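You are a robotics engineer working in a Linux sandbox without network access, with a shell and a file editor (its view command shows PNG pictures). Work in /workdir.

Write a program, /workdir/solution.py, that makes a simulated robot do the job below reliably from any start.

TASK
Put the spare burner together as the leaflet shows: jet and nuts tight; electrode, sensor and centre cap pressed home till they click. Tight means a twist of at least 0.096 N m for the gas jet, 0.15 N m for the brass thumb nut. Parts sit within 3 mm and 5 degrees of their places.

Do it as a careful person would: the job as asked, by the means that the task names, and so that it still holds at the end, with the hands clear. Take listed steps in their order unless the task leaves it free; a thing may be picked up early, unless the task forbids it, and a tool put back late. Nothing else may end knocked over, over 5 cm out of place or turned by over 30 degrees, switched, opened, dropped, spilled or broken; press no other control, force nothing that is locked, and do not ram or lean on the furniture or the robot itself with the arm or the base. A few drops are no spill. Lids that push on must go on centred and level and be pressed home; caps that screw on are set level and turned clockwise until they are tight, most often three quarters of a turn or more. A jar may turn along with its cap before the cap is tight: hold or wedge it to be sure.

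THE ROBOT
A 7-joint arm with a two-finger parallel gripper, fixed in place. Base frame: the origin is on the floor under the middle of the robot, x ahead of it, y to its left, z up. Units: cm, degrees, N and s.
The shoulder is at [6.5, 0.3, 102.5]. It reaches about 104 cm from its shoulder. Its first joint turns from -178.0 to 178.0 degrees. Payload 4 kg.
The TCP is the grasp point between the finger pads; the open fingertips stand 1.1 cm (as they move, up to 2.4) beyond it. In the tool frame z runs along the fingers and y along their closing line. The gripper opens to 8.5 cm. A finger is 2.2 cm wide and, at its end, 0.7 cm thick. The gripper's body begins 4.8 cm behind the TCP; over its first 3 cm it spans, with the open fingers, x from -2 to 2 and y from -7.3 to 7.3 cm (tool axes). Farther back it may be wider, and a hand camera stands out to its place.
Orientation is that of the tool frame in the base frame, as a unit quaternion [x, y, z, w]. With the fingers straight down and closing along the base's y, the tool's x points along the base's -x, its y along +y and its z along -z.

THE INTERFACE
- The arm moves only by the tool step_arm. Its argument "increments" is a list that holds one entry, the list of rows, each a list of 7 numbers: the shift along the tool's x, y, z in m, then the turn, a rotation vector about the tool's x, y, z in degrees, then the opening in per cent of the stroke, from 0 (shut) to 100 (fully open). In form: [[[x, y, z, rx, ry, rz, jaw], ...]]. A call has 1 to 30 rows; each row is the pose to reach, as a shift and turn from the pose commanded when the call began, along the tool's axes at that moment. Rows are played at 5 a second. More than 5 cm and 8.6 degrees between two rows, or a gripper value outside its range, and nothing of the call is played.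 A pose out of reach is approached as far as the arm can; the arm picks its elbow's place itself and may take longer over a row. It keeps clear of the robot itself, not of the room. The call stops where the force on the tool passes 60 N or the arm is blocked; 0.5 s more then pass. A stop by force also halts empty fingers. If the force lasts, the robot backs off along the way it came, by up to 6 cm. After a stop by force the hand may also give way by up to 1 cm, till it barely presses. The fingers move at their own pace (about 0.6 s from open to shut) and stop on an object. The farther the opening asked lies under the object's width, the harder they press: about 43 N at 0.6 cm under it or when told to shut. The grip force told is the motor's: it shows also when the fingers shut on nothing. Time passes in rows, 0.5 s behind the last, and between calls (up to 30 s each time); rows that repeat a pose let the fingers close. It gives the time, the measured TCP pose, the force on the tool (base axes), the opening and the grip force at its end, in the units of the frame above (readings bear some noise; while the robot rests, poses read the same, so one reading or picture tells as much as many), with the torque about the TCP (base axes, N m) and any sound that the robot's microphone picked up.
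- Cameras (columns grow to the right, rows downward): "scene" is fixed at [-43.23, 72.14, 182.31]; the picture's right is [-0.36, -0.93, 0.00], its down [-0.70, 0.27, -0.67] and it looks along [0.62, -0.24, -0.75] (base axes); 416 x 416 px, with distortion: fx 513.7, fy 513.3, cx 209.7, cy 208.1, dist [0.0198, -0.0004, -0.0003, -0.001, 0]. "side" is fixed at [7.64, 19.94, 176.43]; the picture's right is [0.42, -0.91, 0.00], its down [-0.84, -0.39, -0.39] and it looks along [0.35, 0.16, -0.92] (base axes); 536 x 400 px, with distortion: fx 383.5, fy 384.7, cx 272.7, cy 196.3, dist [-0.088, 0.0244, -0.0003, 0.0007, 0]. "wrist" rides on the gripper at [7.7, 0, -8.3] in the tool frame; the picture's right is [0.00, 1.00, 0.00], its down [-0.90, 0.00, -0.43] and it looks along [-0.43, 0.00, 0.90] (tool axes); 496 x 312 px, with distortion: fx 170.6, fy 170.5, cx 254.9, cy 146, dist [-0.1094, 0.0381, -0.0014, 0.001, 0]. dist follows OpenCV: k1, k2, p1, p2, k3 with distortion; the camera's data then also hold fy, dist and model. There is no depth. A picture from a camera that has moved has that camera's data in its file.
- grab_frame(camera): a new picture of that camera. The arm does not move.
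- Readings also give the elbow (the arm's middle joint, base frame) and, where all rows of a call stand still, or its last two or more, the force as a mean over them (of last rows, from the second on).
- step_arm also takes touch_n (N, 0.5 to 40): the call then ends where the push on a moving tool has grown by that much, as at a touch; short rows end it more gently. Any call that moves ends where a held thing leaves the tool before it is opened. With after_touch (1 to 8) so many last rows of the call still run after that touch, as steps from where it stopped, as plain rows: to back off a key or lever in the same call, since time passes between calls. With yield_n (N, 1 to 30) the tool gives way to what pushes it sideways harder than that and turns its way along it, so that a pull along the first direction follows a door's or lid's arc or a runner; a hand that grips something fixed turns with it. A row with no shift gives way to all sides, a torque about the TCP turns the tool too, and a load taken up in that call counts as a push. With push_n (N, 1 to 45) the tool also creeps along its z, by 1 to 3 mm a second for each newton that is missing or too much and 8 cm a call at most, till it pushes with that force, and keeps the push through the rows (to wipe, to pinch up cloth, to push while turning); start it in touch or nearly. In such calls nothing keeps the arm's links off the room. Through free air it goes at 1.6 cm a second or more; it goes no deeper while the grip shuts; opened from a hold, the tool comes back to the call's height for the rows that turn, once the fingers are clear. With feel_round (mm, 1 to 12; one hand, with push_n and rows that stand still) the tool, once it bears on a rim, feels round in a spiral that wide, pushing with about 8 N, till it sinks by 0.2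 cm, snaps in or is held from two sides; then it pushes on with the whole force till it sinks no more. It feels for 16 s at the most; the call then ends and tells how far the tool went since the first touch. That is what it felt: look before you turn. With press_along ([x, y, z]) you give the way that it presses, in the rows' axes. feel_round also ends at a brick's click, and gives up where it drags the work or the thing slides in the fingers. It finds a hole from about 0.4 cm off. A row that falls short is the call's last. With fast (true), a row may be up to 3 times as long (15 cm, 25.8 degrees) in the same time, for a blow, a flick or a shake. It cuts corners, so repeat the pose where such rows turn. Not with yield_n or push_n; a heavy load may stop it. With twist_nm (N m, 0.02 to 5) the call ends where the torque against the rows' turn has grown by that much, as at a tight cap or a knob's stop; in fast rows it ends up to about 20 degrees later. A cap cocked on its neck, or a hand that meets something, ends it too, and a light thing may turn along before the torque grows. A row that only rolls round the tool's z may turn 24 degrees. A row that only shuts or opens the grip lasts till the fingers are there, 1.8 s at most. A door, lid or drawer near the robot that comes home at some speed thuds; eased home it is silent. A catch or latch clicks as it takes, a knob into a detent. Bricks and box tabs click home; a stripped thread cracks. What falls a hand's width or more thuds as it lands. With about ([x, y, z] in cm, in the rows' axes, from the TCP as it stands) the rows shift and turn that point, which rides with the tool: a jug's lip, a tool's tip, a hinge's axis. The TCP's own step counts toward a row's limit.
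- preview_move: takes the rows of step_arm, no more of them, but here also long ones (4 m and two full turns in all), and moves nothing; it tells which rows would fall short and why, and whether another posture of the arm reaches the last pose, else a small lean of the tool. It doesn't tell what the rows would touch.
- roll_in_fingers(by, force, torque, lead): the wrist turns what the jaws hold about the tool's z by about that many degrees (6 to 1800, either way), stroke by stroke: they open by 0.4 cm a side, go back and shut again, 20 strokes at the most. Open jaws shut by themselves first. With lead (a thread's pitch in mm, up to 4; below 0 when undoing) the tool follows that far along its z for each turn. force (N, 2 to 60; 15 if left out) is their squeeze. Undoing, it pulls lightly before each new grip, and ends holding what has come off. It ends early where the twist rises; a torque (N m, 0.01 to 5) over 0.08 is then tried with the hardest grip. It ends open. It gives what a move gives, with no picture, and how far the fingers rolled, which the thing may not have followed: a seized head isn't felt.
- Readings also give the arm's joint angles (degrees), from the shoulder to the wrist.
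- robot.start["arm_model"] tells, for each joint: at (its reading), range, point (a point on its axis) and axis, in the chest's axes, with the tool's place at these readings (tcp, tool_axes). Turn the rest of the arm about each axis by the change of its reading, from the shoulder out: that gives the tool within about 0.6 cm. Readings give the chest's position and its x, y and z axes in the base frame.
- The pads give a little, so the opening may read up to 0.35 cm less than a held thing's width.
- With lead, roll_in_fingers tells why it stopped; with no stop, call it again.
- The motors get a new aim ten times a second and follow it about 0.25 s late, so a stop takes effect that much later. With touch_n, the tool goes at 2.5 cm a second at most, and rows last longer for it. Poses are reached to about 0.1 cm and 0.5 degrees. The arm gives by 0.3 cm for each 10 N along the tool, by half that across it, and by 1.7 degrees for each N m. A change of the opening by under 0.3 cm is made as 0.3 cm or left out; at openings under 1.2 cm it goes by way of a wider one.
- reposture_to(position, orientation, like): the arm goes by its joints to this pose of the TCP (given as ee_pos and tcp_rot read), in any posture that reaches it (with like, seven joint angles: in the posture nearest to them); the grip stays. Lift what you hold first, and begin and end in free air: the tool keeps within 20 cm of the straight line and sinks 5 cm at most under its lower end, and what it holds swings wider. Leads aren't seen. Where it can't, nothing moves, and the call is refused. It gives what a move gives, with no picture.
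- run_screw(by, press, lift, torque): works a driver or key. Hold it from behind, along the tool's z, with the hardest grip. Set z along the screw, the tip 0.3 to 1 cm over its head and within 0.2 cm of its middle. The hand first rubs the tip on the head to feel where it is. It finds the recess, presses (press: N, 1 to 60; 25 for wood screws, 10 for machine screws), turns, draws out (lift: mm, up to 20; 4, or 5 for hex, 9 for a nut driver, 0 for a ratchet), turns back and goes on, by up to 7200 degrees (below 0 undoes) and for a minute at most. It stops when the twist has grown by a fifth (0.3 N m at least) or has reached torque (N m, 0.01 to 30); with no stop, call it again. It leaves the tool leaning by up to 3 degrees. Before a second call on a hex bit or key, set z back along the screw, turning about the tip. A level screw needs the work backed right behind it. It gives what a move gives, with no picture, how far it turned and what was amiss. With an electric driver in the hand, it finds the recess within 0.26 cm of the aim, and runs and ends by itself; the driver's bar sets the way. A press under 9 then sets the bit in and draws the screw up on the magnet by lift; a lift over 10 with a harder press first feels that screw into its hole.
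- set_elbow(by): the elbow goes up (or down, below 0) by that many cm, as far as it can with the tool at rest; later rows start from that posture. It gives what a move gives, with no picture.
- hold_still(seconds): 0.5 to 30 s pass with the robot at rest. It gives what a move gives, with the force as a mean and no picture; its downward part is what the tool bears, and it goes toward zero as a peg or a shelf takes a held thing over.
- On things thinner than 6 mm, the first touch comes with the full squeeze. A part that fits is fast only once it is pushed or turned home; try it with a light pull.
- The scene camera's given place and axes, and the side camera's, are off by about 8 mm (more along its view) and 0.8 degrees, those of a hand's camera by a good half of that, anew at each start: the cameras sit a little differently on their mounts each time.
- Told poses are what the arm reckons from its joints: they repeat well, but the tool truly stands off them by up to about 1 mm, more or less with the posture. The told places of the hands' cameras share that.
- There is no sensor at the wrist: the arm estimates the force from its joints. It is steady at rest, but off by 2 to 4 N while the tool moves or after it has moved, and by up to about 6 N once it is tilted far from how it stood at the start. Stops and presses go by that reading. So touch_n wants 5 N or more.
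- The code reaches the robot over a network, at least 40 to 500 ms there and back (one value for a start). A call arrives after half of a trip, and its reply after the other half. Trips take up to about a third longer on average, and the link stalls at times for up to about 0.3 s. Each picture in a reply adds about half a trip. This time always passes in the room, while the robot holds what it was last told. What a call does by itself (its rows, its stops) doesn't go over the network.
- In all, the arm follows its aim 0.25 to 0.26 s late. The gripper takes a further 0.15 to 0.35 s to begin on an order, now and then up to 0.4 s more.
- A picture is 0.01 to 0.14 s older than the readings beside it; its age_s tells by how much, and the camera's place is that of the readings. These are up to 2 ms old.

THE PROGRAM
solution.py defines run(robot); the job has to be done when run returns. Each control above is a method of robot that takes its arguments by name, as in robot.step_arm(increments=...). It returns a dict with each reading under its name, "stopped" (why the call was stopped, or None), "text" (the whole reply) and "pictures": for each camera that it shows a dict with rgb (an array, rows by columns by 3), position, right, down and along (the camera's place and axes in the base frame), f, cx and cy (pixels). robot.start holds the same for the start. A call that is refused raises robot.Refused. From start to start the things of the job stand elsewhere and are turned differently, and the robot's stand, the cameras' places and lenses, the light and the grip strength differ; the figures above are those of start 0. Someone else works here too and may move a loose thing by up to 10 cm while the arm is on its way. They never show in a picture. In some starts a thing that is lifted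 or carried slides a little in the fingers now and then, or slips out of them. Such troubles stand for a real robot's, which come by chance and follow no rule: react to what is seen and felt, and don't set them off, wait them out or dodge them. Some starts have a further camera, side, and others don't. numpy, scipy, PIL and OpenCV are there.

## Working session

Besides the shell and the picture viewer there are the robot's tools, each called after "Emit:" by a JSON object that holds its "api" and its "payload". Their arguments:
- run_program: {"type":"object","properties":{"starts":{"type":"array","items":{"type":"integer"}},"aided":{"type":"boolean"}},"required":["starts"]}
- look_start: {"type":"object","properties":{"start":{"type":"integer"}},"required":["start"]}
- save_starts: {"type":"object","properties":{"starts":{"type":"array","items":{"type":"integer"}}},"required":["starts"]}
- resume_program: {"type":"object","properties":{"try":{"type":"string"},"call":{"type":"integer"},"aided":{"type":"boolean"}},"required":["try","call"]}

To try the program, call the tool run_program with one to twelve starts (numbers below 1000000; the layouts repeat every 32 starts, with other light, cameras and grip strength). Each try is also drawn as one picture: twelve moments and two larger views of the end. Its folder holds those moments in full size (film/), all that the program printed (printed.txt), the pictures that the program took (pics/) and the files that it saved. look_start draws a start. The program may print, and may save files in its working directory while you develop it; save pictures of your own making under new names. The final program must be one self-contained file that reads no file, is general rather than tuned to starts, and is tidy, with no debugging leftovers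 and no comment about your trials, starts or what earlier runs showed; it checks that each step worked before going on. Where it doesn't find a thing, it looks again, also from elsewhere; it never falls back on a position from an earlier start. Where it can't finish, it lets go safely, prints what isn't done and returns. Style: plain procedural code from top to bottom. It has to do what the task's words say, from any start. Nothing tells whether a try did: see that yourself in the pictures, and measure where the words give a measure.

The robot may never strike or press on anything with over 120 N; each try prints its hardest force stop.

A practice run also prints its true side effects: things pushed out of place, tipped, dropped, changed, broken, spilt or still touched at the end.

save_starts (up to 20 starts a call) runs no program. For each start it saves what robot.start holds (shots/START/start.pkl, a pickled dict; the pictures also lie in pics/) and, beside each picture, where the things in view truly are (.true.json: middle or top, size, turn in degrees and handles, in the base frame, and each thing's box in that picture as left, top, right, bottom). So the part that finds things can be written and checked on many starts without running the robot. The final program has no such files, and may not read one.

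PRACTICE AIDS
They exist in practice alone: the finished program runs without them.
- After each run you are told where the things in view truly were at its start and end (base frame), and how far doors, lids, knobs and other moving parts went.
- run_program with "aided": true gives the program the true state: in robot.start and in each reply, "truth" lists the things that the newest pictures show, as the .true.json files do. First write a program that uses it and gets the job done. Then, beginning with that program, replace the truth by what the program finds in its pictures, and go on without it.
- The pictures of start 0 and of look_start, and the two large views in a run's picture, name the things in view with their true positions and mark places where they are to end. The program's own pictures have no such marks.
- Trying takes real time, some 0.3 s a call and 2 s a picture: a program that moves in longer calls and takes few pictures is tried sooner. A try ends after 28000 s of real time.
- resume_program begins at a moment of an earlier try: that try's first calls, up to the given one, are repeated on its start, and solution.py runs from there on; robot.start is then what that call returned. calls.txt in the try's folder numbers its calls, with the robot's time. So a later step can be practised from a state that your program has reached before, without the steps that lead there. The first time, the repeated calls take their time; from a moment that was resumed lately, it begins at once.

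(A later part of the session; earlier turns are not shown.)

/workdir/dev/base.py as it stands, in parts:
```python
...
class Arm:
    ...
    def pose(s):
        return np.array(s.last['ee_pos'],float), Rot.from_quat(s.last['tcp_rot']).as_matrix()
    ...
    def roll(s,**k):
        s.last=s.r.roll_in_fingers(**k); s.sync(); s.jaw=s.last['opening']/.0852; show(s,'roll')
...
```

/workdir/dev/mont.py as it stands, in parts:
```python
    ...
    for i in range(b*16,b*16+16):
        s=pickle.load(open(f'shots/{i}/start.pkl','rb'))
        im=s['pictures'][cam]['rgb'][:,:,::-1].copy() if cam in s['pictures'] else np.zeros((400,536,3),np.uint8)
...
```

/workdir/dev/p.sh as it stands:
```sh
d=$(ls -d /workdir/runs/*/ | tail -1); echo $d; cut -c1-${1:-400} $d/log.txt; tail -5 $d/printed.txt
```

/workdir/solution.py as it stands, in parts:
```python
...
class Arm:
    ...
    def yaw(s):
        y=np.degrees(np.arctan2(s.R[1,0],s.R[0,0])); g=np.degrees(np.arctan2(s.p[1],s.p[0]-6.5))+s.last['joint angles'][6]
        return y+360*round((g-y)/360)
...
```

Emit:
{"api": "resume_program", "payload": {"try": "runs/013_start3", "call": 100, "aided": true}}

```text
start 3: the program ran to its end; ended at 407 s after 92 calls; force stops 0; side effects: none; picture: runs/014_start3/film.png
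truly, at the start (base frame, cm): air sleeve middle [44.3, -12.1, 75.4], turned -156.0 degrees; burner ring middle [53.3, 32.1, 75.5], turned -19.0 degrees; spark guard middle [69.7, -2.6, 77.1], turned -22.0 degrees; gas jet middle [31.7, 1.8, 74.9], turned 71.0 degrees; centre cap middle [34.0, -13.5, 74.7], turned 31.0 degrees; spark electrode middle [62.4, -8.0, 77.0], turned -77.0 degrees; flame sensor middle [63.7, -13.4, 77.1], turned -77.0 degrees; brass thumb nut middle [34.5, -4.6, 75.1], turned 175.0 degrees; brass thumb nut middle [37.1, 30.4, 75.1], turned 155.0 degrees; burner pan middle [51.7, 9.7, 76.5], turned -90.0 degrees; burner leaflet middle [75.6, 27.7, 87.3], turned -90.0 degrees; lamp board middle [43.7, 57.2, 74.8], turned -90.0 degrees; pink filter middle [58.2, 57.2, 74.6], turned -90.0 degrees
truly, at the end (base frame, cm): air sleeve middle [51.7, 9.6, 76.3], turned -159.0 degrees; burner ring middle [51.6, 9.7, 79.3], turned -90.0 degrees; spark guard middle [66.5, 5.2, 75.5], turned -97.0 degrees; gas jet middle [31.7, 1.8, 74.9], turned 71.0 degrees; centre cap middle [51.6, 9.7, 80.9], turned 31.0 degrees; spark electrode middle [43.9, 9.7, 78.0], turned -89.0 degrees; flame sensor middle [59.5, 9.7, 78.1], turned -81.0 degrees; brass thumb nut middle [34.5, -4.6, 75.1], turned 175.0 degrees; brass thumb nut middle [51.7, 17.9, 79.2], turned 157.0 degrees; burner pan middle [51.7, 9.7, 76.5], turned -90.0 degrees; probe holder middle [63.0, -10.7, 75.0], turned -74.0 degrees; burner leaflet middle [75.6, 27.7, 87.3], turned -90.0 degrees
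```

```bash
cd /workdir; sh dev/p.sh
```

```text
/workdir/runs/014_start3/
touch t=136.1 p=[59.51, 9.67, 83.11] yaw=90.0 F=[0.4, 2.4, 1.7] M=[-0.26, -0.05, -0.06] o=0.0 g=24.6 q7=84.2 ["stopped in row 6: TOUCH"]
[([59.5, 9.7, 78.2], -82.0, 1)]
push 8 t=138.8 p=[59.53, 9.66, 83.07] yaw=90.0 F=[-0.4, 2.4, 7.6] M=[-0.33, -0.12, -0.1] o=0.0 g=19.7 q7=84.2 ['mean force: [-0.15, 2.22, 6.32]']
[([59.5, 9.7, 78.2], -82.0, 1)]
push 12 t=141.6 p=[59.58, 9.71, 83.04] yaw=90.0 F=[-1.0, 2.0, 11.4] M=[-0.37, -0.17, -0.15] o=0.0 g=19.6 q7=84.1 ['mean force: [-0.8, 1.93, 10.49]']
[([59.6, 9.7, 78.2], -82.0, 3)]
push 16 t=144.3 p=[59.63, 9.72, 83.0] yaw=90.0 F=[-1.2, 2.1, 15.7] M=[-0.37, -0.19, -0.14] o=0.0 g=19.7 q7=84.2 ['mean force: [-1.31, 2.06, 14.89]']
[([59.6, 9.7, 78.1], -82.0, 3)]
push 20 t=147.0 p=[59.57, 9.68, 82.95] yaw=90.0 F=[-3.0, 0.8, 18.9] M=[-0.29, 0.18, -0.18] o=0.0 g=20.1 q7=84.2 ['mean force: [-3.03, 0.98, 18.29]', 'heard: snap']
[([59.5, 9.7, 78.1], -82.0, 2)]
grip t=157.6 p=[37.07, 30.42, 77.55] yaw=90.0 F=[1.3, 1.9, 1.7] M=[-0.23, 0.26, -0.03] o=2.32 g=29.3 q7=51.4 ['mean force: [1.2, 2.04, 1.61]']
[([34.5, -4.6, 75.1], 175.0, 0), ([37.1, 30.3, 83.5], 156.0, 0)]
[([34.5, -4.6, 75.1], 175.0, 0), ([51.6, 17.8, 80.5], 156.0, 0)]
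touch t=167.2 p=[51.67, 17.87, 82.27] yaw=90.2 F=[1.5, 2.1, 1.0] M=[-0.23, 0.12, -0.05] o=2.32 g=30.2 q7=73.2 ["stopped in row 5: TOUCH"]
[([34.5, -4.6, 75.1], 175.0, 0), ([51.7, 17.9, 79.8], 157.0, 0)]
roll t=218.3 p=[51.67, 17.85, 82.07] yaw=-90.6 F=[1.6, 2.6, 0.8] M=[-0.54, 0.26, -0.07] o=3.56 g=0.1 q7=-86.9 ['mean force: [1.65, 2.67, 0.7]', 'fingers rolled: 720.0', 'strokes: 5']
[([34.5, -4.6, 75.1], 175.0, 0), ([51.7, 17.9, 79.6], 157.0, 0)]
roll t=277.8 p=[51.66, 17.87, 81.92] yaw=-90.6 F=[-0.1, 1.6, 0.9] M=[-0.26, -0.03, -0.13] o=3.56 g=0.0 q7=-90.3 ['mean force: [-0.17, 1.45, 0.86]', 'fingers rolled: 720.0', 'strokes: 6']
[([34.5, -4.6, 75.1], 175.0, 0), ([51.7, 17.9, 79.4], 157.0, 0)]
roll t=337.6 p=[51.62, 17.92, 81.84] yaw=-91.1 F=[1.0, 2.3, 0.5] M=[-0.25, 0.17, -0.03] o=3.56 g=0.0 q7=-91.6 ['mean force: [1.11, 2.15, 0.51]', 'fingers rolled: 720.0', 'strokes: 6']
[([34.5, -4.6, 75.1], 175.0, 0), ([51.7, 17.9, 79.2], 157.0, 0)]
grip t=354.0 p=[33.97, -13.48, 76.46] yaw=90.2 F=[1.0, 2.3, 0.1] M=[-0.28, 0.05, -0.03] o=4.76 g=29.9 q7=40.7 ['mean force: [0.94, 2.0, 0.23]']
[([34.0, -13.5, 84.2], 31.0, 0)]
[([51.7, 9.7, 82.0], 31.0, 0)]
touch t=364.9 p=[51.64, 9.62, 82.77] yaw=90.2 F=[0.9, 2.1, 1.5] M=[-0.26, 0.17, -0.05] o=4.76 g=29.6 q7=31.6 ["stopped in row 7: TOUCH"]
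[([51.6, 9.7, 81.0], 31.0, 0)]
push 8 t=368.0 p=[51.65, 9.63, 82.75] yaw=90.2 F=[-1.7, 2.4, 7.5] M=[-0.25, 0.23, -0.04] o=4.76 g=30.4 q7=31.7 ['mean force: [-1.44, 2.36, 6.49]']
[([51.7, 9.7, 81.0], 31.0, 0)]
push 12 t=370.7 p=[51.65, 9.65, 82.75] yaw=90.2 F=[-2.4, 2.1, 9.8] M=[-0.26, 0.23, -0.05] o=4.76 g=29.8 q7=31.7 ['mean force: [-2.37, 2.05, 10.18]']
[([51.7, 9.7, 81.0], 31.0, 0)]
push 16 t=373.5 p=[51.62, 9.67, 82.61] yaw=90.2 F=[-3.1, 1.7, 13.8] M=[-0.33, 0.3, 0.01] o=4.76 g=29.8 q7=31.7 ['mean force: [-3.17, 1.78, 12.94]', 'heard: snap']
[([51.6, 9.7, 80.9], 31.0, 0)]
[([51.6, 9.7, 80.9], 31.0, 0)]
grip t=387.1 p=[69.6, -2.67, 80.89] yaw=119.7 F=[1.2, 2.9, 0.2] M=[-0.39, 0.0, -0.12] o=2.88 g=29.8 q7=93.3 ['mean force: [1.07, 2.69, -0.01]']
[([69.7, -2.6, 82.2], -22.0, 0)]
[([66.5, 5.2, 75.5], -97.0, 90)]
touch t=400.5 p=[43.88, 9.66, 81.88] yaw=114.7 F=[0.9, 1.8, 1.3] M=[-0.36, 0.16, -0.14] o=0.84 g=0.1 q7=44.4 ["stopped in row 18: TOUCH"]
[([66.5, 5.2, 75.5], -97.0, 90)]
[([66.5, 5.2, 75.5], -97.0, 90)]
```

```bash
cd /workdir; python3 -c "
import cv2
im=cv2.imread('runs/014_start3/film.png'); print(im.shape); h=im.shape[0]
cv2.imwrite('dev/v.png',im[int(h*.55):])"; grep -n "" runs/014_start3/calls.txt | tail -18; python3 - <<'E'
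import json,glob,numpy as np
D={}
for i in range(32):
    T={}
    for f in glob.glob(f'/workdir/shots/{i}/pics/*.true.json'):
        for t in json.load(open(f))['things']: T[(t['name'],tuple(t['centre']))]=t
    p=[t for t in T.values() if t['name']=='burner pan']
    if not p: continue
    c=np.array(p[0]['centre'][:2]); a=np.radians(p[0]['yaw']+90); u=np.array([np.cos(a),np.sin(a)]); v=np.array([-u[1],u[0]])
    for t in T.values():
        d=np.array(t['centre'][:2])-c; D.setdefault(t['name'],[]).append((round(d@u),round(d@v)))
    D.setdefault('robot',[]).append((round((np.array([6.5,0])-c)@u),round((np.array([6.5,0])-c)@v)))
for k,v in D.items(): print(k,sorted(v))
E
```

```text
(1000, 1280, 3)
175:175 385.0 s grab_frame
176:176 387.1 s step_arm
177:177 387.3 s grab_frame
178:178 388.5 s step_arm
179:179 388.8 s grab_frame
180:180 390.1 s hold_still
181:181 391.2 s step_arm
182:182 391.9 s step_arm
183:183 394.7 s step_arm
184:184 394.9 s grab_frame
185:185 396.2 s hold_still
186:186 400.5 s step_arm
187:187 400.7 s grab_frame
188:188 402.1 s hold_still
189:189 403.8 s step_arm
190:190 405.1 s step_arm
191:191 405.4 s grab_frame
192:192 406.7 s hold_still
air sleeve [(-20, -12), (-17, -11), (-12, -24), (-12, -23), (-10, -17), (-10, -17), (-8, -26), (-7, -25), (-7, -22), (-7, -22), (-4, -24), (-2, -24), (2, -25), (3, -28), (6, -22), (8, -26), (8, -24), (16, -14), (18, -24), (19, -15), (21, -24)]
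burner ring [(-5, 21), (-5, 22), (-4, 24), (-3, 22), (-3, 22), (-3, 23), (-2, 24), (-2, 24), (-1, 23), (-1, 23), (0, 21), (0, 22), (0, 23), (2, 20), (2, 20), (2, 20), (2, 20), (2, 20), (2, 20), (2, 21), (2, 22)]
spark guard [(-20, -18), (-20, -13), (-19, -15), (-17, -27), (-17, -24), (-15, -13), (-14, -14), (-13, -24), (-12, -10), (-10, -26), (-9, -27), (-9, -17), (-9, -17), (-2, -25), (-1, -26), (-1, -25), (3, -15), (5, -25), (17, -13), (18, -12), (21, -19)]
gas jet [(-21, -19), (-21, -8), (-21, -3), (-21, 14), (-20, -26), (-20, -8), (-20, 7), (-20, 15), (-19, -17), (-19, -13), (-19, 9), (-18, -22), (-18, 16), (-18, 19), (-17, -20), (-16, -13), (-15, 14), (-14, -15), (-13, -14), (-6, -21), (18, -16)]
centre cap [(-22, -19), (-22, -15), (-21, -16), (-21, -7), (-19, -20), (-18, -23), (-17, -23), (-17, -21), (-16, -26), (-16, -23), (-15, -18), (-15, -14), (-13, -23), (-13, -22), (-12, -24), (-11, -19), (-11, -18), (-11, -17), (-8, -21), (6, -25), (17, -26)]
spark electrode [(5, -20), (6, -18), (8, -18), (8, -17), (8, -17), (9, -18), (9, -17), (9, -17), (9, -16), (10, -15), (11, -18), (11, -18), (11, -17), (11, -16), (13, -19), (13, -14), (14, -19), (14, -16), (14, -11), (17, -15), (18, -15)]
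flame sensor [(6, -23), (7, -23), (8, -23), (8, -22), (8, -22), (9, -24), (9, -23), (9, -23), (9, -22), (9, -21), (10, -23), (10, -22), (11, -24), (12, -23), (13, -21), (14, -23), (14, -21), (14, -20), (16, -21), (16, -17), (18, -20)]
brass thumb nut [(-23, 6), (-22, 18), (-22, 23), (-21, -8), (-21, 9), (-21, 9), (-21, 15), (-21, 21), (-20, -21), (-20, -6), (-20, 6), (-20, 15), (-20, 16), (-20, 29), (-19, -18), (-19, 8), (-19, 18), (-18, -11), (-18, 7), (-18, 15), (-18, 17), (-18, 27), (-17, -14), (-17, -13), (-17, 11), (-17, 12), (-16, -11), (-16, 11), (-16, 11), (-15, 11), (-15, 13), (-15, 17), (-15, 21), (-14, -22), (-14, -16), (-14, 12), (-14, 14), (-14, 15), (-14, 15), (-14, 29), (-13, 29), (-12, 31)]
burner pan [(0, 0), (0, 0), (0, 0), (0, 0), (0, 0), (0, 0), (0, 0), (0, 0), (0, 0), (0, 0), (0, 0), (0, 0), (0, 0), (0, 0), (0, 0), (0, 0), (0, 0), (0, 0), (0, 0), (0, 0), (0, 0)]
burner leaflet [(23, 19), (24, 17), (24, 18), (24, 18)]
lamp board [(-8, 48), (-8, 48)]
pink filter [(6, 48), (6, 48)]
robot [(-65, -11), (-65, -4), (-61, -14), (-61, -7), (-61, 0), (-58, -18), (-58, -18), (-58, -18), (-58, -18), (-58, -18), (-58, -18), (-58, -11), (-58, -4), (-54, -21), (-54, -14), (-54, -14), (-54, -14), (-54, 0), (-51, -18), (-45, -10), (-42, -6)]
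probe holder [(7, -22), (7, -20), (8, -21), (8, -21), (8, -20), (8, -20), (9, -20), (9, -18), (10, -20), (10, -19), (13, -22), (13, -21), (13, -18), (14, -17), (16, -18), (18, -17)]
```

View /workdir/dev/v.png

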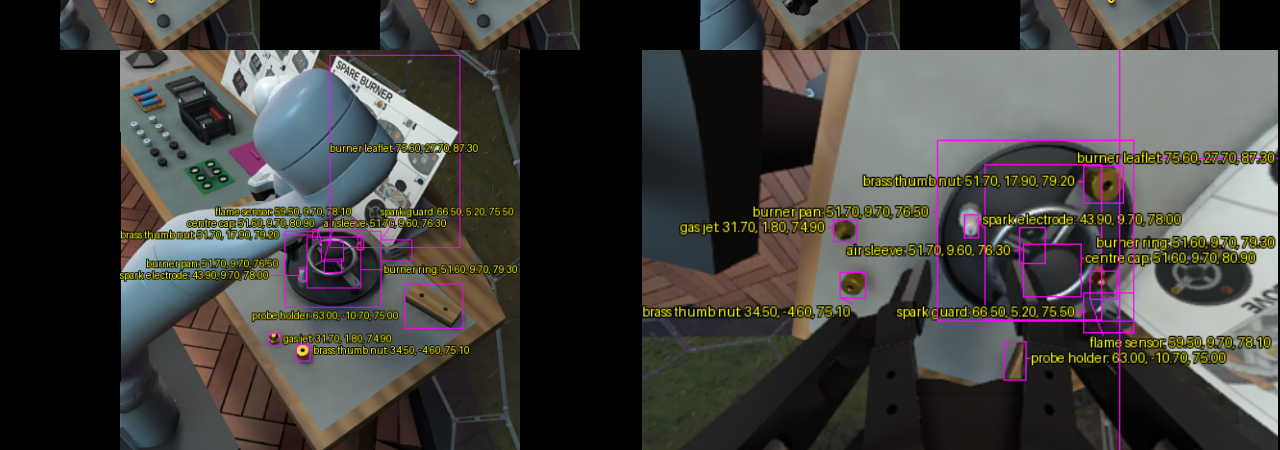

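```bash
mkdir -p /workdir/src; cd /workdir; cat > src/10_head.py <<'E'
"""Put the spare burner together as its leaflet shows.

Lengths are in cm, angles in degrees, forces in N. A heading is the direction,
seen from above, in which the tool's x axis (the side of the hand camera) points.
"""
import cv2
import numpy as np
from scipy.ndimage import map_coordinates
from scipy.optimize import least_squares
from scipy.spatial.transform import Rotation

BENCH = 74.0                       # height of the bench top
UP = np.array([0.0, 0.0, 1.0])
SHOULDER = np.array([6.5, 0.3])
STROKE = 8.52
CAMERA_ON_TOOL = np.array([7.7, 0.0, -8.3])
CAMERA_AXES_ON_TOOL = np.array([[0.0, 1.0, 0.0], [-0.9018, 0.0, -0.4321], [-0.4321, 0.0, 0.9018]]).T

# The pan; heights count from the bench.
PAN_RADIUS, PAN_RIM, PAN_FLOOR = 10.52, 2.0, 0.9
SOCKET_OUT, SOCKET_RADIUS, SOCKET_TOP = 7.8, 1.1, 2.75
POST_OUT, POST_TOP, STUD_TOP = 8.2, 3.8, 5.0

S = {}                             # what the program knows at the moment


class GiveUp(Exception):
    """The job can't be carried on."""
E
cat > src/20_cam.py <<'E'


# ---------------------------------------------------------------- geometry and cameras

def unit(v):
    return v / np.maximum(np.linalg.norm(v, axis=-1, keepdims=True), 1e-9)


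def level(angle):
    """The level unit vector with this heading."""
    a = np.radians(angle)
    return np.stack([np.cos(a), np.sin(a), np.zeros_like(a)], -1)


def heading_of(v):
    return float(np.degrees(np.arctan2(v[1], v[0])))


def wrap(angle, period=360.0):
    return (angle + period / 2) % period - period / 2


def at(place, height):
    """The point at this height over the bench, straight over or under place."""
    return np.array([place[0], place[1], BENCH + height])


def gap(a, b):
    """Distance seen from above."""
    return float(np.hypot(a[0] - b[0], a[1] - b[1]))


def turn(vector):
    return Rotation.from_rotvec(vector, degrees=True).as_matrix()


def fingertip(opening):
    """How far the fingertips stand beyond the TCP at this opening."""
    return float(np.sqrt(5.7 ** 2 - (opening / 2 - 0.55) ** 2) - 3.23)


def camera(picture, opening=None):
    """A picture with its lens and pose. The opening is given for the hand camera alone."""
    left, _, right = np.linalg.svd(np.column_stack([picture["right"], picture["down"], picture["along"]]))
    rgb = picture["rgb"].astype(np.float32)
    cam = {"told": (np.array(picture["position"], float), left @ right),
           "lens": np.array([[picture["f"], 0, picture["cx"]],
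                             [0, picture.get("fy", picture["f"]), picture["cy"]], [0, 0, 1]], float),
           "dist": np.array(picture.get("dist", np.zeros(5)), float),
           "rgb": cv2.GaussianBlur(rgb, (0, 0), 0.6),
           "free": np.ones(rgb.shape[:2], np.uint8)}
    cam["origin"], cam["axes"] = cam["told"]
    if opening is not None:
        cam["tool"] = cam["axes"] @ CAMERA_AXES_ON_TOOL.T
        cam["tcp"] = cam["origin"] - cam["tool"] @ CAMERA_ON_TOOL
        remount(cam, S["mount"])
        cam["free"] = clear_of_hand(cam, opening)
    return cam


def remount(cam, mount):
    """Correct the told pose by how the camera truly sits: a shift and a turn in its own axes."""
    origin, axes = cam["told"]
    cam["origin"], cam["axes"] = origin + axes @ mount[:3], axes @ turn(mount[3:6])


def project(cam, points):
    """Pixels of points; those far outside the field of view come out as NaN."""
    q = (points - cam["origin"]) @ cam["axes"]
    depth = np.where(q[..., 2] > 0.5, q[..., 2], np.nan)
    x, y = q[..., 0] / depth, q[..., 1] / depth
    r = x * x + y * y
    k1, k2, p1, p2, k3 = cam["dist"]
    scale = np.where(r < 4.0, 1 + r * (k1 + r * (k2 + r * k3)), np.nan)
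    lens = cam["lens"]
    return np.stack([lens[0, 0] * (x * scale + 2 * p1 * x * y + p2 * (r + 2 * x * x)) + lens[0, 2],
                     lens[1, 1] * (y * scale + 2 * p2 * x * y + p1 * (r + 2 * y * y)) + lens[1, 2]], -1)


def hand_boxes(opening):
    """Boxes that hold the gripper, as lower and upper corners in the tool frame."""
    tip, inner = fingertip(opening), opening / 2
    boxes = [([-2.3, -4.0, -9.0], [2.3, 4.0, -4.5]), ([-3.9, -4.0, -12.0], [3.9, 4.0, -6.2])]
    for low, high in (([-1.15, inner - 0.05, tip - 3.9], [1.15, inner + 0.8, tip + 0.05]),
                      ([-1.5, inner + 0.2, tip - 4.6], [1.5, inner + 1.7, tip - 3.3]),
                      ([-2.0, min(inner, 0.6 + 0.35 * inner), -8.0], [2.0, max(inner + 3.3, 6.2), tip - 4.2])):
        boxes += [(low, high), ([low[0], -high[1], low[2]], [high[0], -low[1], high[2]])]
    return np.array(boxes)


def clear_of_hand(cam, opening):
    """The mask of the hand camera's pixels that the gripper doesn't cover."""
    rows, columns = cam["rgb"].shape[:2]
    pixels = np.stack(np.meshgrid(np.arange(0.5, columns, 2), np.arange(0.5, rows, 2)), -1)
    flat = cv2.undistortPoints(pixels.reshape(-1, 1, 2), cam["lens"], cam["dist"]).reshape(-1, 2)
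    rays = np.column_stack([flat, np.ones(len(flat))]) @ cam["axes"].T @ cam["tool"] + 1e-9
    eye = (cam["origin"] - cam["tcp"]) @ cam["tool"]
    covered = np.zeros(len(rays), bool)
    for low, high in hand_boxes(opening):
        a, b = (low - eye) / rays, (high - eye) / rays
        covered |= np.maximum(np.minimum(a, b).max(1), 0) < np.maximum(a, b).min(1)
    free = cv2.resize((~covered).reshape(pixels.shape[:2]).astype(np.uint8), (columns, rows),
                      interpolation=cv2.INTER_NEAREST)
    return cv2.erode(free, np.ones((3, 3), np.uint8))


def sample(cam, pixels, image=None):
    """Colours at a two-dimensional array of pixels, and whether these show the room."""
    where = np.nan_to_num(pixels, nan=-9.0).astype(np.float32)
    seen = cv2.remap(cam["free"], where, None, cv2.INTER_NEAREST) > 0
    image = cam["rgb"] if image is None else image
    return cv2.remap(image, where, None, cv2.INTER_LINEAR, borderMode=cv2.BORDER_REPLICATE), seen


def level_grid(centre, reach, cell, height):
    steps = np.arange(-round(reach / cell), round(reach / cell) + 1) * cell
    x, y = np.meshgrid(centre[0] + steps, centre[1] + steps)
    return np.stack([x, y, np.full(x.shape, BENCH + height)], -1)
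E
cat > src/30_pan.py <<'E'


# ---------------------------------------------------------------- finding the pan

def spot_pan(cam, centre, reach):
    """Look for a dark disc on a light ground that bears an orange and a white socket.

    Returns a score and the pose: the middle's x and y and the heading of the orange socket.
    """
    cell = 0.5
    grid = level_grid(centre, reach + 14, cell, 1.2)
    rgb, seen = sample(cam, project(cam, grid))
    light, seen = np.log(rgb.mean(2) + 8), seen.astype(np.float32)
    x, y = np.meshgrid(np.arange(-28, 29) * cell, np.arange(-28, 29) * cell)
    radius, sector = np.hypot(x, y), np.floor(np.arctan2(y, x) * 4 / np.pi) % 8

    def mean_over(mask):
        kernel = (mask / mask.sum()).astype(np.float32)
        share = cv2.filter2D(seen, -1, kernel, borderType=cv2.BORDER_CONSTANT)
        total = cv2.filter2D(light * seen, -1, kernel, borderType=cv2.BORDER_CONSTANT)
        return total / np.maximum(share, 1e-3), share > 0.5

    steps = []
    for k in range(8):
        outside, ok_out = mean_over((sector == k) & (radius > 11.3) & (radius < 13))
        inside, ok_in = mean_over((sector == k) & (radius > 7.5) & (radius < 9.7))
        steps.append(np.where(ok_out & ok_in, np.clip(outside - inside, -1, 1.2), 0))
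    steps = np.sort(steps, 0)
    disc = (steps[1:5].mean(0) + steps.mean(0)) / 2
    peaks = np.argwhere((disc == cv2.dilate(disc, np.ones((9, 9), np.uint8))) & (disc > 0.1))
    best = (0.0, None)
    for row, column in sorted(peaks, key=lambda p: -disc[p[0], p[1]])[:6]:
        middle = at(grid[row, column], SOCKET_TOP - 0.3)
        angles = np.arange(0.0, 360.0, 2.0)
        band = middle + level(angles)[:, None] * np.linspace(SOCKET_OUT - 1, SOCKET_OUT + 1, 5)[:, None]
        colour, visible = sample(cam, project(cam, band))
        colour = np.log(colour + 12)
        colour = (colour - np.median(colour, (0, 1))) * visible[..., None]
        orange = (colour[..., 0] - colour[..., 2]).mean(1)
        white = np.roll(colour.min(2).mean(1), len(angles) // 2)
        pair = np.minimum(orange, 2 * white) + 0.3 * (orange + white)
        pair = sum(np.roll(pair, k) for k in range(-2, 3)) / 5
        score = float(disc[row, column] * min(pair.max(), 1.0))
        if score > best[0]:
            best = (score, np.array([middle[0], middle[1], angles[pair.argmax()]]))
    return best
E
cat > dev/lib.py <<'E'
import glob,os
def core(upto=99):
    return ''.join(open(f).read() for f in sorted(glob.glob('/workdir/src/*.py')) if int(os.path.basename(f)[:2])<=upto)
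E
cat > dev/t_pan.py <<'E'
import sys,pickle,json,time,glob; sys.path.insert(0,'dev'); from lib import *; exec(core()); S['mount']=np.zeros(6)
for d in sorted(glob.glob('shots/*'),key=lambda s:int(s[6:])):
    s=pickle.load(open(d+'/start.pkl','rb')); T=[t for f in glob.glob(d+'/pics/*.true.json') for t in json.load(open(f))['things'] if t['name']=='burner pan']
    o=[]
    for n,p in s['pictures'].items():
        t=time.time(); c=camera(p,s['opening'] if n=='wrist' else None); sc,po=spot_pan(c,[40,20],65)
        o.append(f"{n} {sc:.2f} {None if po is None else po.round(1).tolist()}")
    print(d,T[0]['centre'][:2] if T else None,o)
L=pickle.load(open('runs/007_start3/log.pkl','rb')); S['mount']=np.load('dev/cal3.npy'); I=[]
for l in L[-6:]:
    c=camera(l['pic'],l['opening']); im=(255*(l['pic']['rgb'][:,:,::-1]/255.)**.5).astype(np.uint8).copy()
    cv2.drawContours(im,cv2.findContours(c['free'],1,1)[0],-1,(0,255,0),1); I.append(im[130:])
cv2.imwrite('dev/v.png',np.vstack([np.hstack(I[:3]),np.hstack(I[3:])]))
E
python3 dev/t_pan.py
```

```text
shots/0 None ['scene 0.70 [41.5, 48.0, 46.0]', 'wrist 0.07 [56.0, 13.5, 182.0]', 'side 0.69 [39.5, 48.0, 46.0]']
shots/1 None ['scene 0.57 [40.0, 53.5, 46.0]', 'wrist 0.14 [8.5, 14.5, 2.0]', 'side 0.63 [41.0, 54.5, 46.0]']
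shots/2 None ['scene 0.70 [39.5, 40.0, 46.0]', 'wrist 0.07 [41.0, 3.0, 204.0]', 'side 0.64 [40.5, 39.0, 46.0]']
shots/3 [51.7, 9.7] ['scene 0.71 [51.5, 9.5, 2.0]', 'wrist 0.21 [51.0, 9.5, 0.0]', 'side 0.30 [52.5, 9.0, 0.0]']
shots/4 None ['scene 0.75 [38.0, 43.0, 52.0]', 'wrist 0.14 [40.0, 41.5, 58.0]', 'side 0.67 [40.0, 43.5, 46.0]']
shots/5 None ['scene 0.78 [51.5, 3.0, 4.0]', 'wrist 0.63 [51.0, 3.0, 0.0]', 'side 0.63 [53.0, 2.0, 2.0]']
shots/6 [29.7, 48.4] ['scene 0.78 [28.5, 49.0, 48.0]', 'wrist 0.70 [29.5, 49.0, 44.0]', 'side 0.20 [30.5, 48.0, 340.0]']
shots/7 [34.7, 53.4] ['scene 0.72 [35.5, 54.0, 46.0]', 'wrist 0.36 [35.5, 55.0, 44.0]', 'side 0.65 [34.0, 53.5, 46.0]']
shots/8 None ['scene 0.76 [28.5, 50.0, 50.0]', 'wrist 0.04 [52.0, 15.0, 18.0]', 'side 0.71 [30.5, 48.5, 48.0]']
shots/9 [49.7, 43.4] ['scene 0.69 [51.5, 44.5, 44.0]', 'wrist 0.73 [50.0, 44.0, 46.0]', 'side 0.71 [51.0, 43.5, 48.0]']
shots/10 None ['scene 0.78 [37.0, 53.5, 48.0]', 'wrist 0.09 [59.5, 18.0, 148.0]', 'side 0.62 [41.0, 52.5, 44.0]']
shots/11 [34.7, 53.4] ['scene 0.67 [35.0, 54.5, 52.0]', 'wrist 0.71 [35.5, 53.5, 44.0]', 'side 0.64 [35.0, 52.5, 46.0]']
shots/12 [44.7, 43.4] ['scene 0.70 [43.5, 42.0, 52.0]', 'wrist 0.66 [44.5, 44.0, 46.0]', 'side 0.64 [44.0, 43.5, 46.0]']
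shots/13 None ['scene 0.53 [46.5, 42.0, 52.0]', 'wrist 0.05 [60.0, 11.5, 344.0]', 'side 0.69 [45.5, 43.5, 46.0]']
shots/14 [44.7, 38.4] ['scene 0.75 [45.5, 37.5, 50.0]', 'wrist 0.68 [44.0, 37.5, 46.0]', 'side 0.41 [-4.5, 88.0, 86.0]']
shots/15 [39.7, 53.4] ['scene 0.75 [39.0, 52.0, 50.0]', 'wrist 0.63 [39.5, 54.0, 46.0]', 'side 0.68 [39.5, 53.5, 46.0]']
shots/16 None ['scene 0.70 [36.0, 53.5, 44.0]', 'wrist 0.20 [35.5, 52.0, 60.0]', 'side 0.63 [35.5, 55.0, 46.0]']
shots/17 [49.7, 48.4] ['scene 0.73 [49.5, 48.0, 50.0]', 'wrist 0.76 [50.0, 49.0, 44.0]', 'side 0.65 [50.5, 48.5, 44.0]']
shots/18 None ['scene 0.69 [40.0, 54.5, 46.0]', 'wrist 0.07 [47.5, 20.0, 236.0]', 'side 0.65 [40.0, 54.0, 46.0]']
shots/19 None ['scene 0.72 [49.0, 3.0, 0.0]', 'wrist 0.78 [46.5, 5.0, 356.0]', 'side 0.64 [48.5, 4.5, 358.0]']
shots/20 [44.7, 48.4] ['scene 0.70 [46.0, 47.5, 48.0]', 'wrist 0.66 [44.5, 49.5, 46.0]', 'side 0.63 [44.5, 47.5, 46.0]']
shots/21 [34.7, 53.4] ['scene 0.68 [35.5, 52.5, 44.0]', 'wrist 0.59 [35.0, 52.5, 46.0]', 'side 0.68 [34.5, 52.0, 46.0]']
shots/22 [34.7, 53.4] ['scene 0.74 [35.0, 52.5, 48.0]', 'wrist 0.52 [35.5, 53.0, 44.0]', 'side 0.64 [36.5, 53.0, 46.0]']
shots/23 [48.2, 6.1] ['scene 0.71 [49.5, 5.5, 6.0]', 'wrist 0.25 [47.5, 7.0, 0.0]', 'side 0.81 [48.5, 6.5, 0.0]']
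shots/24 [29.7, 53.4] ['scene 0.65 [29.0, 53.0, 44.0]', 'wrist 0.74 [30.5, 53.5, 46.0]', 'side 0.63 [30.0, 54.0, 46.0]']
shots/25 [34.7, 48.4] ['scene 0.75 [33.5, 47.5, 42.0]', 'wrist 0.70 [34.0, 47.5, 46.0]', 'side 0.71 [34.0, 48.0, 50.0]']
shots/26 [39.7, 48.4] ['scene 0.78 [37.5, 48.5, 50.0]', 'wrist 0.53 [40.5, 49.0, 46.0]', 'side 0.66 [40.0, 48.0, 44.0]']
shots/27 [34.7, 53.4] ['scene 0.72 [35.5, 54.5, 46.0]', 'wrist 0.74 [34.5, 54.0, 46.0]', 'side 0.71 [34.5, 54.5, 50.0]']
shots/28 [34.7, 48.4] ['scene 0.12 [40.0, 45.5, 56.0]', 'wrist 0.69 [36.0, 49.0, 44.0]', 'side 0.60 [34.0, 48.5, 46.0]']
shots/29 [34.7, 48.4] ['scene 0.77 [34.0, 48.0, 50.0]', 'wrist 0.08 [37.5, 47.0, 64.0]', 'side 0.67 [34.0, 48.0, 46.0]']
shots/30 [34.7, 53.4] ['scene 0.66 [35.0, 53.0, 44.0]', 'wrist 0.68 [35.5, 53.0, 44.0]', 'side 0.63 [36.0, 54.0, 44.0]']
shots/31 [44.7, 53.4] ['scene 0.70 [45.5, 52.5, 50.0]', 'wrist 0.15 [43.5, 52.5, 44.0]', 'side 0.64 [44.0, 53.0, 46.0]']
```

View /workdir/dev/v.png

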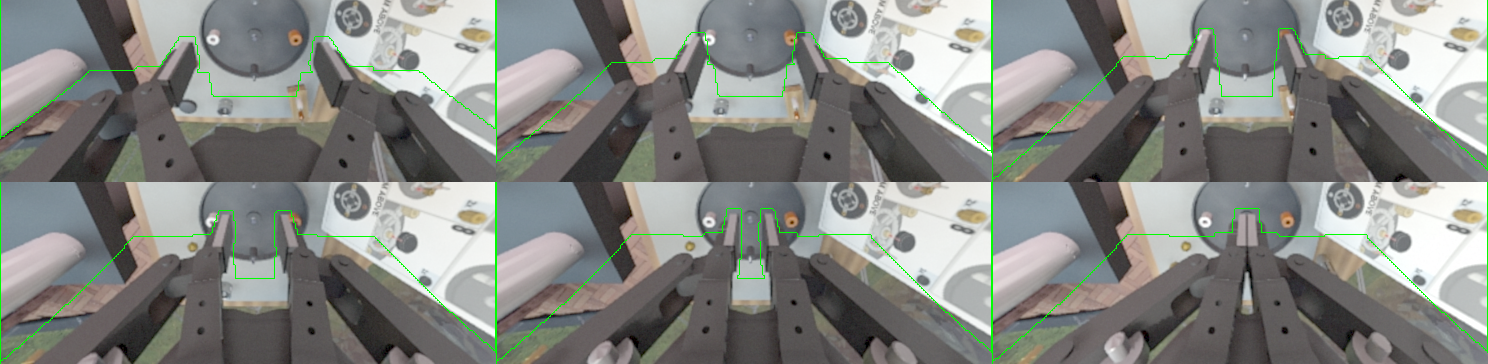

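```bash
cd /workdir; python3 - <<'E'
import pickle
for i in range(32):
    s=pickle.load(open(f'shots/{i}/start.pkl','rb')); print(i,s['joint angles'],end=' ')
s=open('src/20_cam.py').read()
s=s.replace("([-2.3, -4.0, -9.0], [2.3, 4.0, -4.5])","([-2.1, -4.0, -9.0], [2.1, 4.0, -4.7])").replace("([-2.0, min(inner, 0.6 + 0.35 * inner), -8.0], [2.0, max(inner + 3.3, 6.2), tip - 4.2])","([-2.0, min(inner, 0.6 + 0.35 * inner), -8.0], [2.0, inner + 2.6, tip - 5.0]),\n                      ([-1.5, inner + 0.5, -8.0], [1.5, max(inner + 3.3, 6.2), tip - 4.8])")
open('src/20_cam.py','w').write(s)
E
cat > src/25_arm.py <<'E'


# ---------------------------------------------------------------- moving the arm
# A pose is [x, y, z, heading, pitch]. The pitch turns the tool about its closing line: above 0
# the fingers point toward the camera's side. The heading isn't wrapped, as the wrist has its ends.

def tool_axes(heading, pitch=0.0):
    x = level(heading)
    return np.column_stack([x, np.cross(-UP, x), -UP]) @ turn([0, pitch, 0])


def measured():
    """The TCP and the tool's axes as last read."""
    return np.array(S["reading"]["ee_pos"], float), Rotation.from_quat(S["reading"]["tcp_rot"]).as_matrix()


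def outward(place):
    """The heading from the shoulder to a place."""
    return heading_of(np.array(place[:2]) - SHOULDER)


def take_reading(reply):
    S["reading"] = reply
    S["heard"] += [line for line in reply["text"].splitlines() if line.startswith("heard")]
    return reply


def resync():
    """Take the measured pose for the commanded one."""
    tcp, axes = measured()
    guess = outward(tcp) + S["reading"]["joint angles"][6]
    heading = guess + wrap(heading_of(axes[:, 1]) + 90 - guess)
    pitch = np.degrees(np.arctan2(axes[:, 2] @ level(heading), -axes[2, 2]))
    S["aim"], S["pose"] = (tcp, axes), np.array([*tcp, heading, pitch])


def play(poses, openings, **options):
    """Run one call through these poses; True if it got to the last one."""
    origin, axes = S["aim"]
    rows = []
    for pose, opening in zip(poses, openings):
        spin = Rotation.from_matrix(axes.T @ tool_axes(*pose[3:])).as_rotvec(degrees=True)
        rows.append([*((pose[:3] - origin) @ axes / 100), *spin, np.clip(100 * opening / STROKE, 0, 100)])
    reply = take_reading(S["robot"].step_arm(increments=[np.array(rows).tolist()], **options))
    S["opening"] = openings[-1]
    tcp, now = measured()
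    goal, goal_axes = poses[-1][:3], tool_axes(*poses[-1][3:])
    miss = Rotation.from_matrix(goal_axes.T @ now).as_rotvec(degrees=True)
    arrived = not reply["stopped"] and np.linalg.norm(tcp - goal) < 0.6 and np.linalg.norm(miss) < 3
    if arrived and "push_n" not in options:
        # The joints settle a little off each time, so the reading only nudges the reckoning.
        S["aim"], S["pose"] = (goal + 0.25 * (tcp - goal), goal_axes @ turn(0.25 * miss)), poses[-1].copy()
    else:
        resync()
    return arrived


def move(*waypoints, opening=None, pace=4.0, **options):
    """Go through waypoints at pace cm a row; what a waypoint leaves out stays as it is."""
    opening = S["opening"] if opening is None else opening
    poses, last = [], S["pose"]
    for waypoint in waypoints:
        goal = np.concatenate([waypoint, last[len(waypoint):]])
        count = int(max(np.linalg.norm(goal[:3] - last[:3]) / pace, np.linalg.norm(goal[3:] - last[3:]) / 7.5)) + 1
        poses += list(np.linspace(last, goal, count + 1)[1:])
        last = goal
    for first in range(0, len(poses), 22):
        batch = poses[first:first + 22]
        if not play(batch, [opening] * len(batch), **options):
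            return False
    return True


def spin_to(heading):
    """Roll the upright tool where it stands, which goes faster than turning on the way."""
    for _ in range(3):
        change = S["pose"][3] - heading
        if abs(change) < 30:
            break
        change = np.clip(change, -170, 170)
        count = int(abs(change) / 23) + 1
        rows = [[0, 0, 0, 0, 0, change * (k + 1) / count, 100 * S["opening"] / STROKE] for k in range(count)]
        reply = take_reading(S["robot"].step_arm(increments=[np.array(rows, float).tolist()]))
        resync()
        if reply["stopped"]:
            return False
    return True


def set_fingers(opening):
    play([S["pose"]] * 2, [opening] * 2)
    return S["reading"]["opening"]


def stand_tall(place, heading):
    """Go by the joints to a high pose with the elbow straight up."""
    like = [outward(place), 20, 0, 90, 0, 70, heading - outward(place)]
    try:
        take_reading(S["robot"].reposture_to(
            position=[float(v) for v in place], like=[float(v) for v in like],
            orientation=Rotation.from_matrix(tool_axes(heading)).as_quat().tolist()))
        resync()
    except S["robot"].Refused:
        move([*S["pose"][:2], max(S["pose"][2], place[2])], [*place, heading, 0.0])


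def look(name="wrist"):
    picture = S["robot"].grab_frame(camera=name)["pictures"][name]
    return camera(picture, S["reading"]["opening"] if name == "wrist" else None)
E
cat > src/22_edges.py <<'E'


# ---------------------------------------------------------------- fitting outlines to edges
# An outline is a pair of arrays: points on a thing's edges, and the edges' directions there.

def circle(centre, radius, axis=UP, count=24):
    first = unit(np.cross(axis, [0.8, 0.36, 0.48]))
    second = np.cross(axis, first)
    a = np.arange(count)[:, None] * 2 * np.pi / count
    return centre + radius * (np.cos(a) * first + np.sin(a) * second), np.cos(a) * second - np.sin(a) * first


def joined(outlines):
    return tuple(np.concatenate(arrays) for arrays in zip(*outlines))


def edge_normals(cam, points, directions):
    """The outline's pixels and its normals in the picture; round a circle seen from above these point out."""
    pixels = project(cam, points)
    along = unit(project(cam, points + 0.02 * directions) - pixels)
    return pixels, np.stack([-along[..., 1], along[..., 0]], -1)


def find_edges(cam, outline, span, contrast=None):
    """Search up to span pixels across an outline for the picture's edges.

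    contrast gives for each point the change of colour expected along the normal; without it
    any change counts. Returns the edges' pixels, the normals and how much each is to be trusted.
    """
    pixels, normals = edge_normals(cam, *outline)
    steps = np.arange(-span - 1, span + 1.01, 0.25)
    across = np.nan_to_num(pixels[:, None] + normals[:, None] * steps[:, None], nan=-9.0)
    colour = np.stack([map_coordinates(cam["rgb"][..., c], [across[..., 1], across[..., 0]], order=1)
                       for c in range(3)], -1)
    change, steps = colour[:, 4:] - colour[:, :-4], steps[2:-2]
    strength = np.linalg.norm(change, axis=2) if contrast is None else (change * contrast[:, None]).sum(2)
    peak = np.zeros(strength.shape, bool)
    peak[:, 2:-2] = (strength[:, 2:-2] >= strength[:, 1:-3]) & (strength[:, 2:-2] > strength[:, 3:-1])
    merit = np.sqrt(np.maximum(strength, 0)) * peak * np.exp(-0.5 * (steps / (0.8 * span)) ** 2)
    k, i = np.clip(merit.argmax(1), 2, len(steps) - 3), np.arange(len(pixels))
    before, top, after = strength[i, k - 2], strength[i, k], strength[i, k + 2]
    offset = steps[k] + 0.25 * np.clip((before - after) / np.minimum(before - 2 * top + after, -1e-6), -1, 1)
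    trust = np.clip((top - 2) / 8, 0, 1) * peak[i, k] * sample(cam, across)[1].all(1)
    return np.nan_to_num(pixels + normals * offset[:, None]), np.nan_to_num(normals), trust


def edge_misses(cam, points, edges):
    """How far across their edges the points lie, in pixels, weighted by trust."""
    pixels, normals, trust = edges
    return np.nan_to_num(((project(cam, points) - pixels) * normals).sum(1)) * trust
E
cat >> src/30_pan.py <<'E'


def on_pan(out, left, height, pan=None):
    """A point given from the pan's middle: out toward the orange socket, and to the left of that."""
    pan = S["pan"] if pan is None else pan
    return at(pan, height) + out * level(pan[2]) + left * level(pan[2] + 90)


def pan_outline(pan):
    """The rim and the sockets' tops."""
    return joined([circle(at(pan, PAN_RIM), PAN_RADIUS, count=72)]
                  + [circle(on_pan(out, 0, SOCKET_TOP, pan), SOCKET_RADIUS) for out in (SOCKET_OUT, -SOCKET_OUT)])


PAN_CONTRAST = np.array([[0.58, 0.58, 0.58]] * 72 + [[-0.9, -0.4, 0.0]] * 24 + [[-0.58, -0.58, -0.58]] * 24)


def trace_pan(cam, pan, spans=(7, 4, 2.5, 1.5)):
    """Fit the pan to one picture. Returns its pose there, the edges, and the share of them that fit."""
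    fit = np.array([*pan, 0.0])
    for span in spans:
        points, directions = pan_outline(fit)
        edges = find_edges(cam, (points + fit[3] * UP, directions), span, PAN_CONTRAST)
        result = least_squares(lambda x: np.append(edge_misses(cam, pan_outline(x)[0] + x[3] * UP, edges), x[3]),
                               fit, loss="soft_l1", f_scale=0.1 * span + 0.15, max_nfev=15)
        fit = result.x
    good = (np.abs(result.fun[:-1]) < 0.7) & (edges[2] > 0.5)
    return fit[:3], edges, float(good.mean())


def calibrate(views, pan):
    """Fit the pan's pose and how the hand camera sits on its mount to several pictures of the pan."""
    traced = [(cam, edges) for cam, (_, edges, share) in ((cam, trace_pan(cam, pan)) for cam in views) if share > 0.4]
    if len(traced) < len(views) - 1:
        return False

    def misses(x):
        rows = [x[:3] / 2, x[3:6] / 3, x[9:] * 12]
        for k, (cam, edges) in enumerate(traced):
            remount(cam, x[:6])
            rows.append(edge_misses(cam, pan_outline(x[6:9])[0] + x[9 + 3 * k:12 + 3 * k], edges))
        return np.concatenate(rows)

    x = np.concatenate([S["mount"], pan, np.zeros(3 * len(traced))])
    for _ in range(2):
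        x = least_squares(misses, x, loss="soft_l1", f_scale=0.4, max_nfev=30).x
        for cam in views:
            remount(cam, x[:6])
        traced = [(cam, trace_pan(cam, x[6:9], (2, 1.5))[1]) for cam, _ in traced]
    S["mount"], S["pan"] = x[:6], x[6:9]
    return np.abs(x[9:]).max() < 0.15


def find_pan():
    """Find the pan from afar, then measure it from several sides with the hand camera."""
    start = S["robot"].start
    sightings = [spot_pan(camera(picture, start["opening"] if name == "wrist" else None), (40, 15), 70)
                 for name, picture in start["pictures"].items()]
    leads = [pan for score, pan in sorted(sightings, key=lambda s: -s[0]) if score > 0.25]
    leads += [np.array([*(SHOULDER + 55 * level(angle)[:2]), angle]) for angle in (45, 10, 80, -25, -60)]
    for lead in leads:
        lookout = at(lead, 33) - 8 * level(outward(lead))
        stand_tall(lookout, outward(lead) + 80)
        score, pan = spot_pan(look(), lookout, 35)
        if score < 0.3:
            continue
        views = []
        for height, heading in ((17, 90), (8.5, 90), (8.5, 0), (8.5, -90), (17, -90)):
            if views:
                spin_to(pan[2] + heading)
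            move([*at(pan, height), pan[2] + heading, 0.0], opening=STROKE)
            views.append(look())
            if len(views) == 1:
                closer = spot_pan(views[0], pan, 6)[1]
                pan = trace_pan(views[0], pan if closer is None else closer)[0]
        if calibrate(views, pan):
            return views
        move(at(pan, 30))
    raise GiveUp("the burner pan wasn't found")
E
cat > dev/wrap.py <<'E'

import pickle as _pk, builtins as _b, time as _t
_LOG=open('log.txt','w'); _PICS=[]
def print(*a): _b.print(*a,file=_LOG,flush=True)
class _Spy:
    def __init__(s,r): s.r=r; s.start=r.start; s.Refused=r.Refused; s.truth={}; s.n=0; s.see(r.start); s.last=r.start
    def see(s,rep):
        if rep.get('truth'): s.now=rep['truth']
    def __getattr__(s,name):
        f=getattr(s.r,name)
        def call(**k):
            rep=f(**k); s.n+=1; s.see(rep)
            if 'ee_pos' in rep:
                s.last=l=rep; R=Rotation.from_quat(l['tcp_rot']).as_matrix()
                ex=[t for t in l['text'].split('\n') if t.split(':')[0] not in ('time_s','ee_pos','tcp_rot','ft_force','wrist_torque','opening','gripper_force','joint angles','elbow','chest position','chest axes',"joints allow a turn about the tool's z of",'mean force')]
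                print(f"  #{s.n} {name[:4]} {({a:b for a,b in k.items() if a not in('increments','like','orientation','position')}) or ''} t={l['time_s']} p={l['ee_pos']} h={heading_of(R[:,1])+90:.1f} F={l['ft_force']} Mz={l['wrist_torque'][2]} o={l['opening']} g={l['gripper_force']} q3,7={l['joint angles'][2]:.0f},{l['joint angles'][6]:.0f} {ex or ''}".replace("the force on the tool changed by as much as was asked; the commanded pose now lies on the row's line, as far along as the tool got",'TOUCH'))
            for n,p in (rep.get('pictures') or {}).items():
                _PICS.append(dict(n=s.n,cam=n,tag=S.get('tag'),pic=p,reading={a:b for a,b in s.last.items() if a not in('pictures','text','truth')},truth=rep.get('truth'),mount=S.get('mount'),pan=S.get('pan'),state=_pk.loads(_pk.dumps({a:S.get(a) for a in ('held','places','fitted')}))))
                print(f"  #{s.n} pic[{len(_PICS)-1}] {n} {S.get('tag')}")
            return rep
        return call
_run=run
def run(robot):
    t=_t.time(); spy=_Spy(robot)
    try: _run(spy)
    finally:
        _pk.dump(dict(pics=_PICS,start_truth=robot.start.get('truth'),mount=S.get('mount'),pan=S.get('pan')),open('log.pkl','wb')); print('real',_t.time()-t,'cpu',_t.process_time())
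E
cat > dev/main_data.py <<'E'

def run(robot):
    S.update(robot=robot, reading=robot.start, heard=[], mount=np.zeros(6), opening=STROKE); resync()
    S['tag']='cal'; find_pan(); print('mount',S['mount'].round(3),'pan',S['pan'].round(3))
    S['tag']='survey'; h=S['pan'][2]
    T={}
    for left in (-20,-8,4,16,28,40)[:5]:
        move([*on_pan(-4,left,20),h-90]); look()
        for t in robot.now: T[(t['name'],tuple(t['centre']))]=t
    for (name,c),t in sorted(T.items(),key=lambda kv:-(np.array(kv[0][1])-on_pan(0,0,0))@level(h+90)):
        if name not in ('air sleeve','burner ring','spark guard','gas jet','centre cap','spark electrode','flame sensor','brass thumb nut'): continue
        S['tag']=name
        move([*S['pose'][:2],BENCH+11.5],[*at(c,11.5),h-90],[*at(c,t['foot_top_z'][1]-BENCH+4),h-90],opening=7); look()
E
cat > dev/build.py <<'E'
import sys; sys.path.insert(0,'/workdir/dev'); from lib import *
a=sys.argv[1:]
s=core(89 if any('main' in x for x in a) else 99)
for f in a: s+=open('/workdir/dev/'+f+'.py').read()
open('/workdir/solution.py','w').write(s); compile(s,'s','exec')
E
python3 dev/build.py main_data wrap
```

```text
0 [119.0, -45.1, 79.4, 91.3, 44.5, 96.5, 142.5] 1 [88.5, 8.4, -0.4, 92.6, 0.0, 79.0, 91.1] 2 [14.3, 22.0, 49.8, 85.9, -16.9, 80.0, -143.6] 3 [30.0, 22.9, -12.2, 87.7, 5.0, 70.0, 136.9] 4 [122.1, -43.7, 80.6, 91.0, 43.3, 95.7, 140.2] 5 [-50.4, 15.0, -0.1, 84.6, 0.0, 80.4, -129.6] 6 [59.0, 16.5, -2.8, 84.2, 0.8, 79.3, 118.3] 7 [30.0, 26.9, -11.8, 74.6, 5.4, 79.0, 138.4] 8 [-5.9, 31.5, -41.1, 78.4, 20.6, 77.6, 144.7] 9 [5.6, 25.4, -35.1, 86.2, 15.1, 73.2, 137.9] 10 [26.7, 28.2, 46.2, 87.1, -20.8, 73.6, -157.9] 11 [42.4, 16.1, -3.2, 91.5, 0.9, 72.5, 134.2] 12 [15.9, 27.0, -23.6, 71.0, 10.6, 84.0, 141.7] 13 [-33.3, 47.4, -75.0, 77.9, 45.3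, 87.4, 142.2] 14 [35.6, 26.4, -5.3, 73.6, 2.4, 80.1, 139.1] 15 [55.9, 16.5, -1.1, 87.3, 0.3, 76.2, 122.9] 16 [-27.0, 22.0, -61.7, 83.2, 19.2, 86.2, 145.9] 17 [26.7, 26.5, -15.3, 71.0, 6.8, 83.3, 138.8] 18 [-24.9, 35.3, -53.8, 79.5, 28.3, 79.1, 150.9] 19 [-53.8, 16.1, 0.6, 86.6, -0.1, 77.3, -125.5] 20 [-9.0, 20.4, -42.4, 95.1, 14.5, 70.2, 143.3] 21 [80.7, 20.5, -2.5, 83.2, 0.9, 76.3, 96.7] 22 [28.6, 26.8, -12.4, 75.2, 5.7, 78.4, 139.3] 23 [22.4, 13.6, -18.8, 100.2, 4.7, 67.0, 137.4] 24 [61.2, 20.3, -0.3, 83.6, 0.2, 76.1, 118.4] 25 [62.7, 28.3, -0.1, 78.4, 0.0, 73.3, 117.1] 26 [16.0, 29.0, -22.4, 80.2, 11.2, 73.0, 140.8] 27 [48.7, 20.4, -0.8, 89.8, 0.3, 69.8, 130.4] 28 [50.4, 16.6, -1.9, 90.4, 0.6, 73.0, 127.6] 29 [-3.2, 32.5, -40.1, 81.5, 21.2, 73.7, 141.6] 30 [75.6, 22.2, -3.1, 82.5, 1.2, 75.3, 101.2] 31 [67.1, 15.0, -0.7, 89.8, 0.2, 75.3, 112.0] 
```

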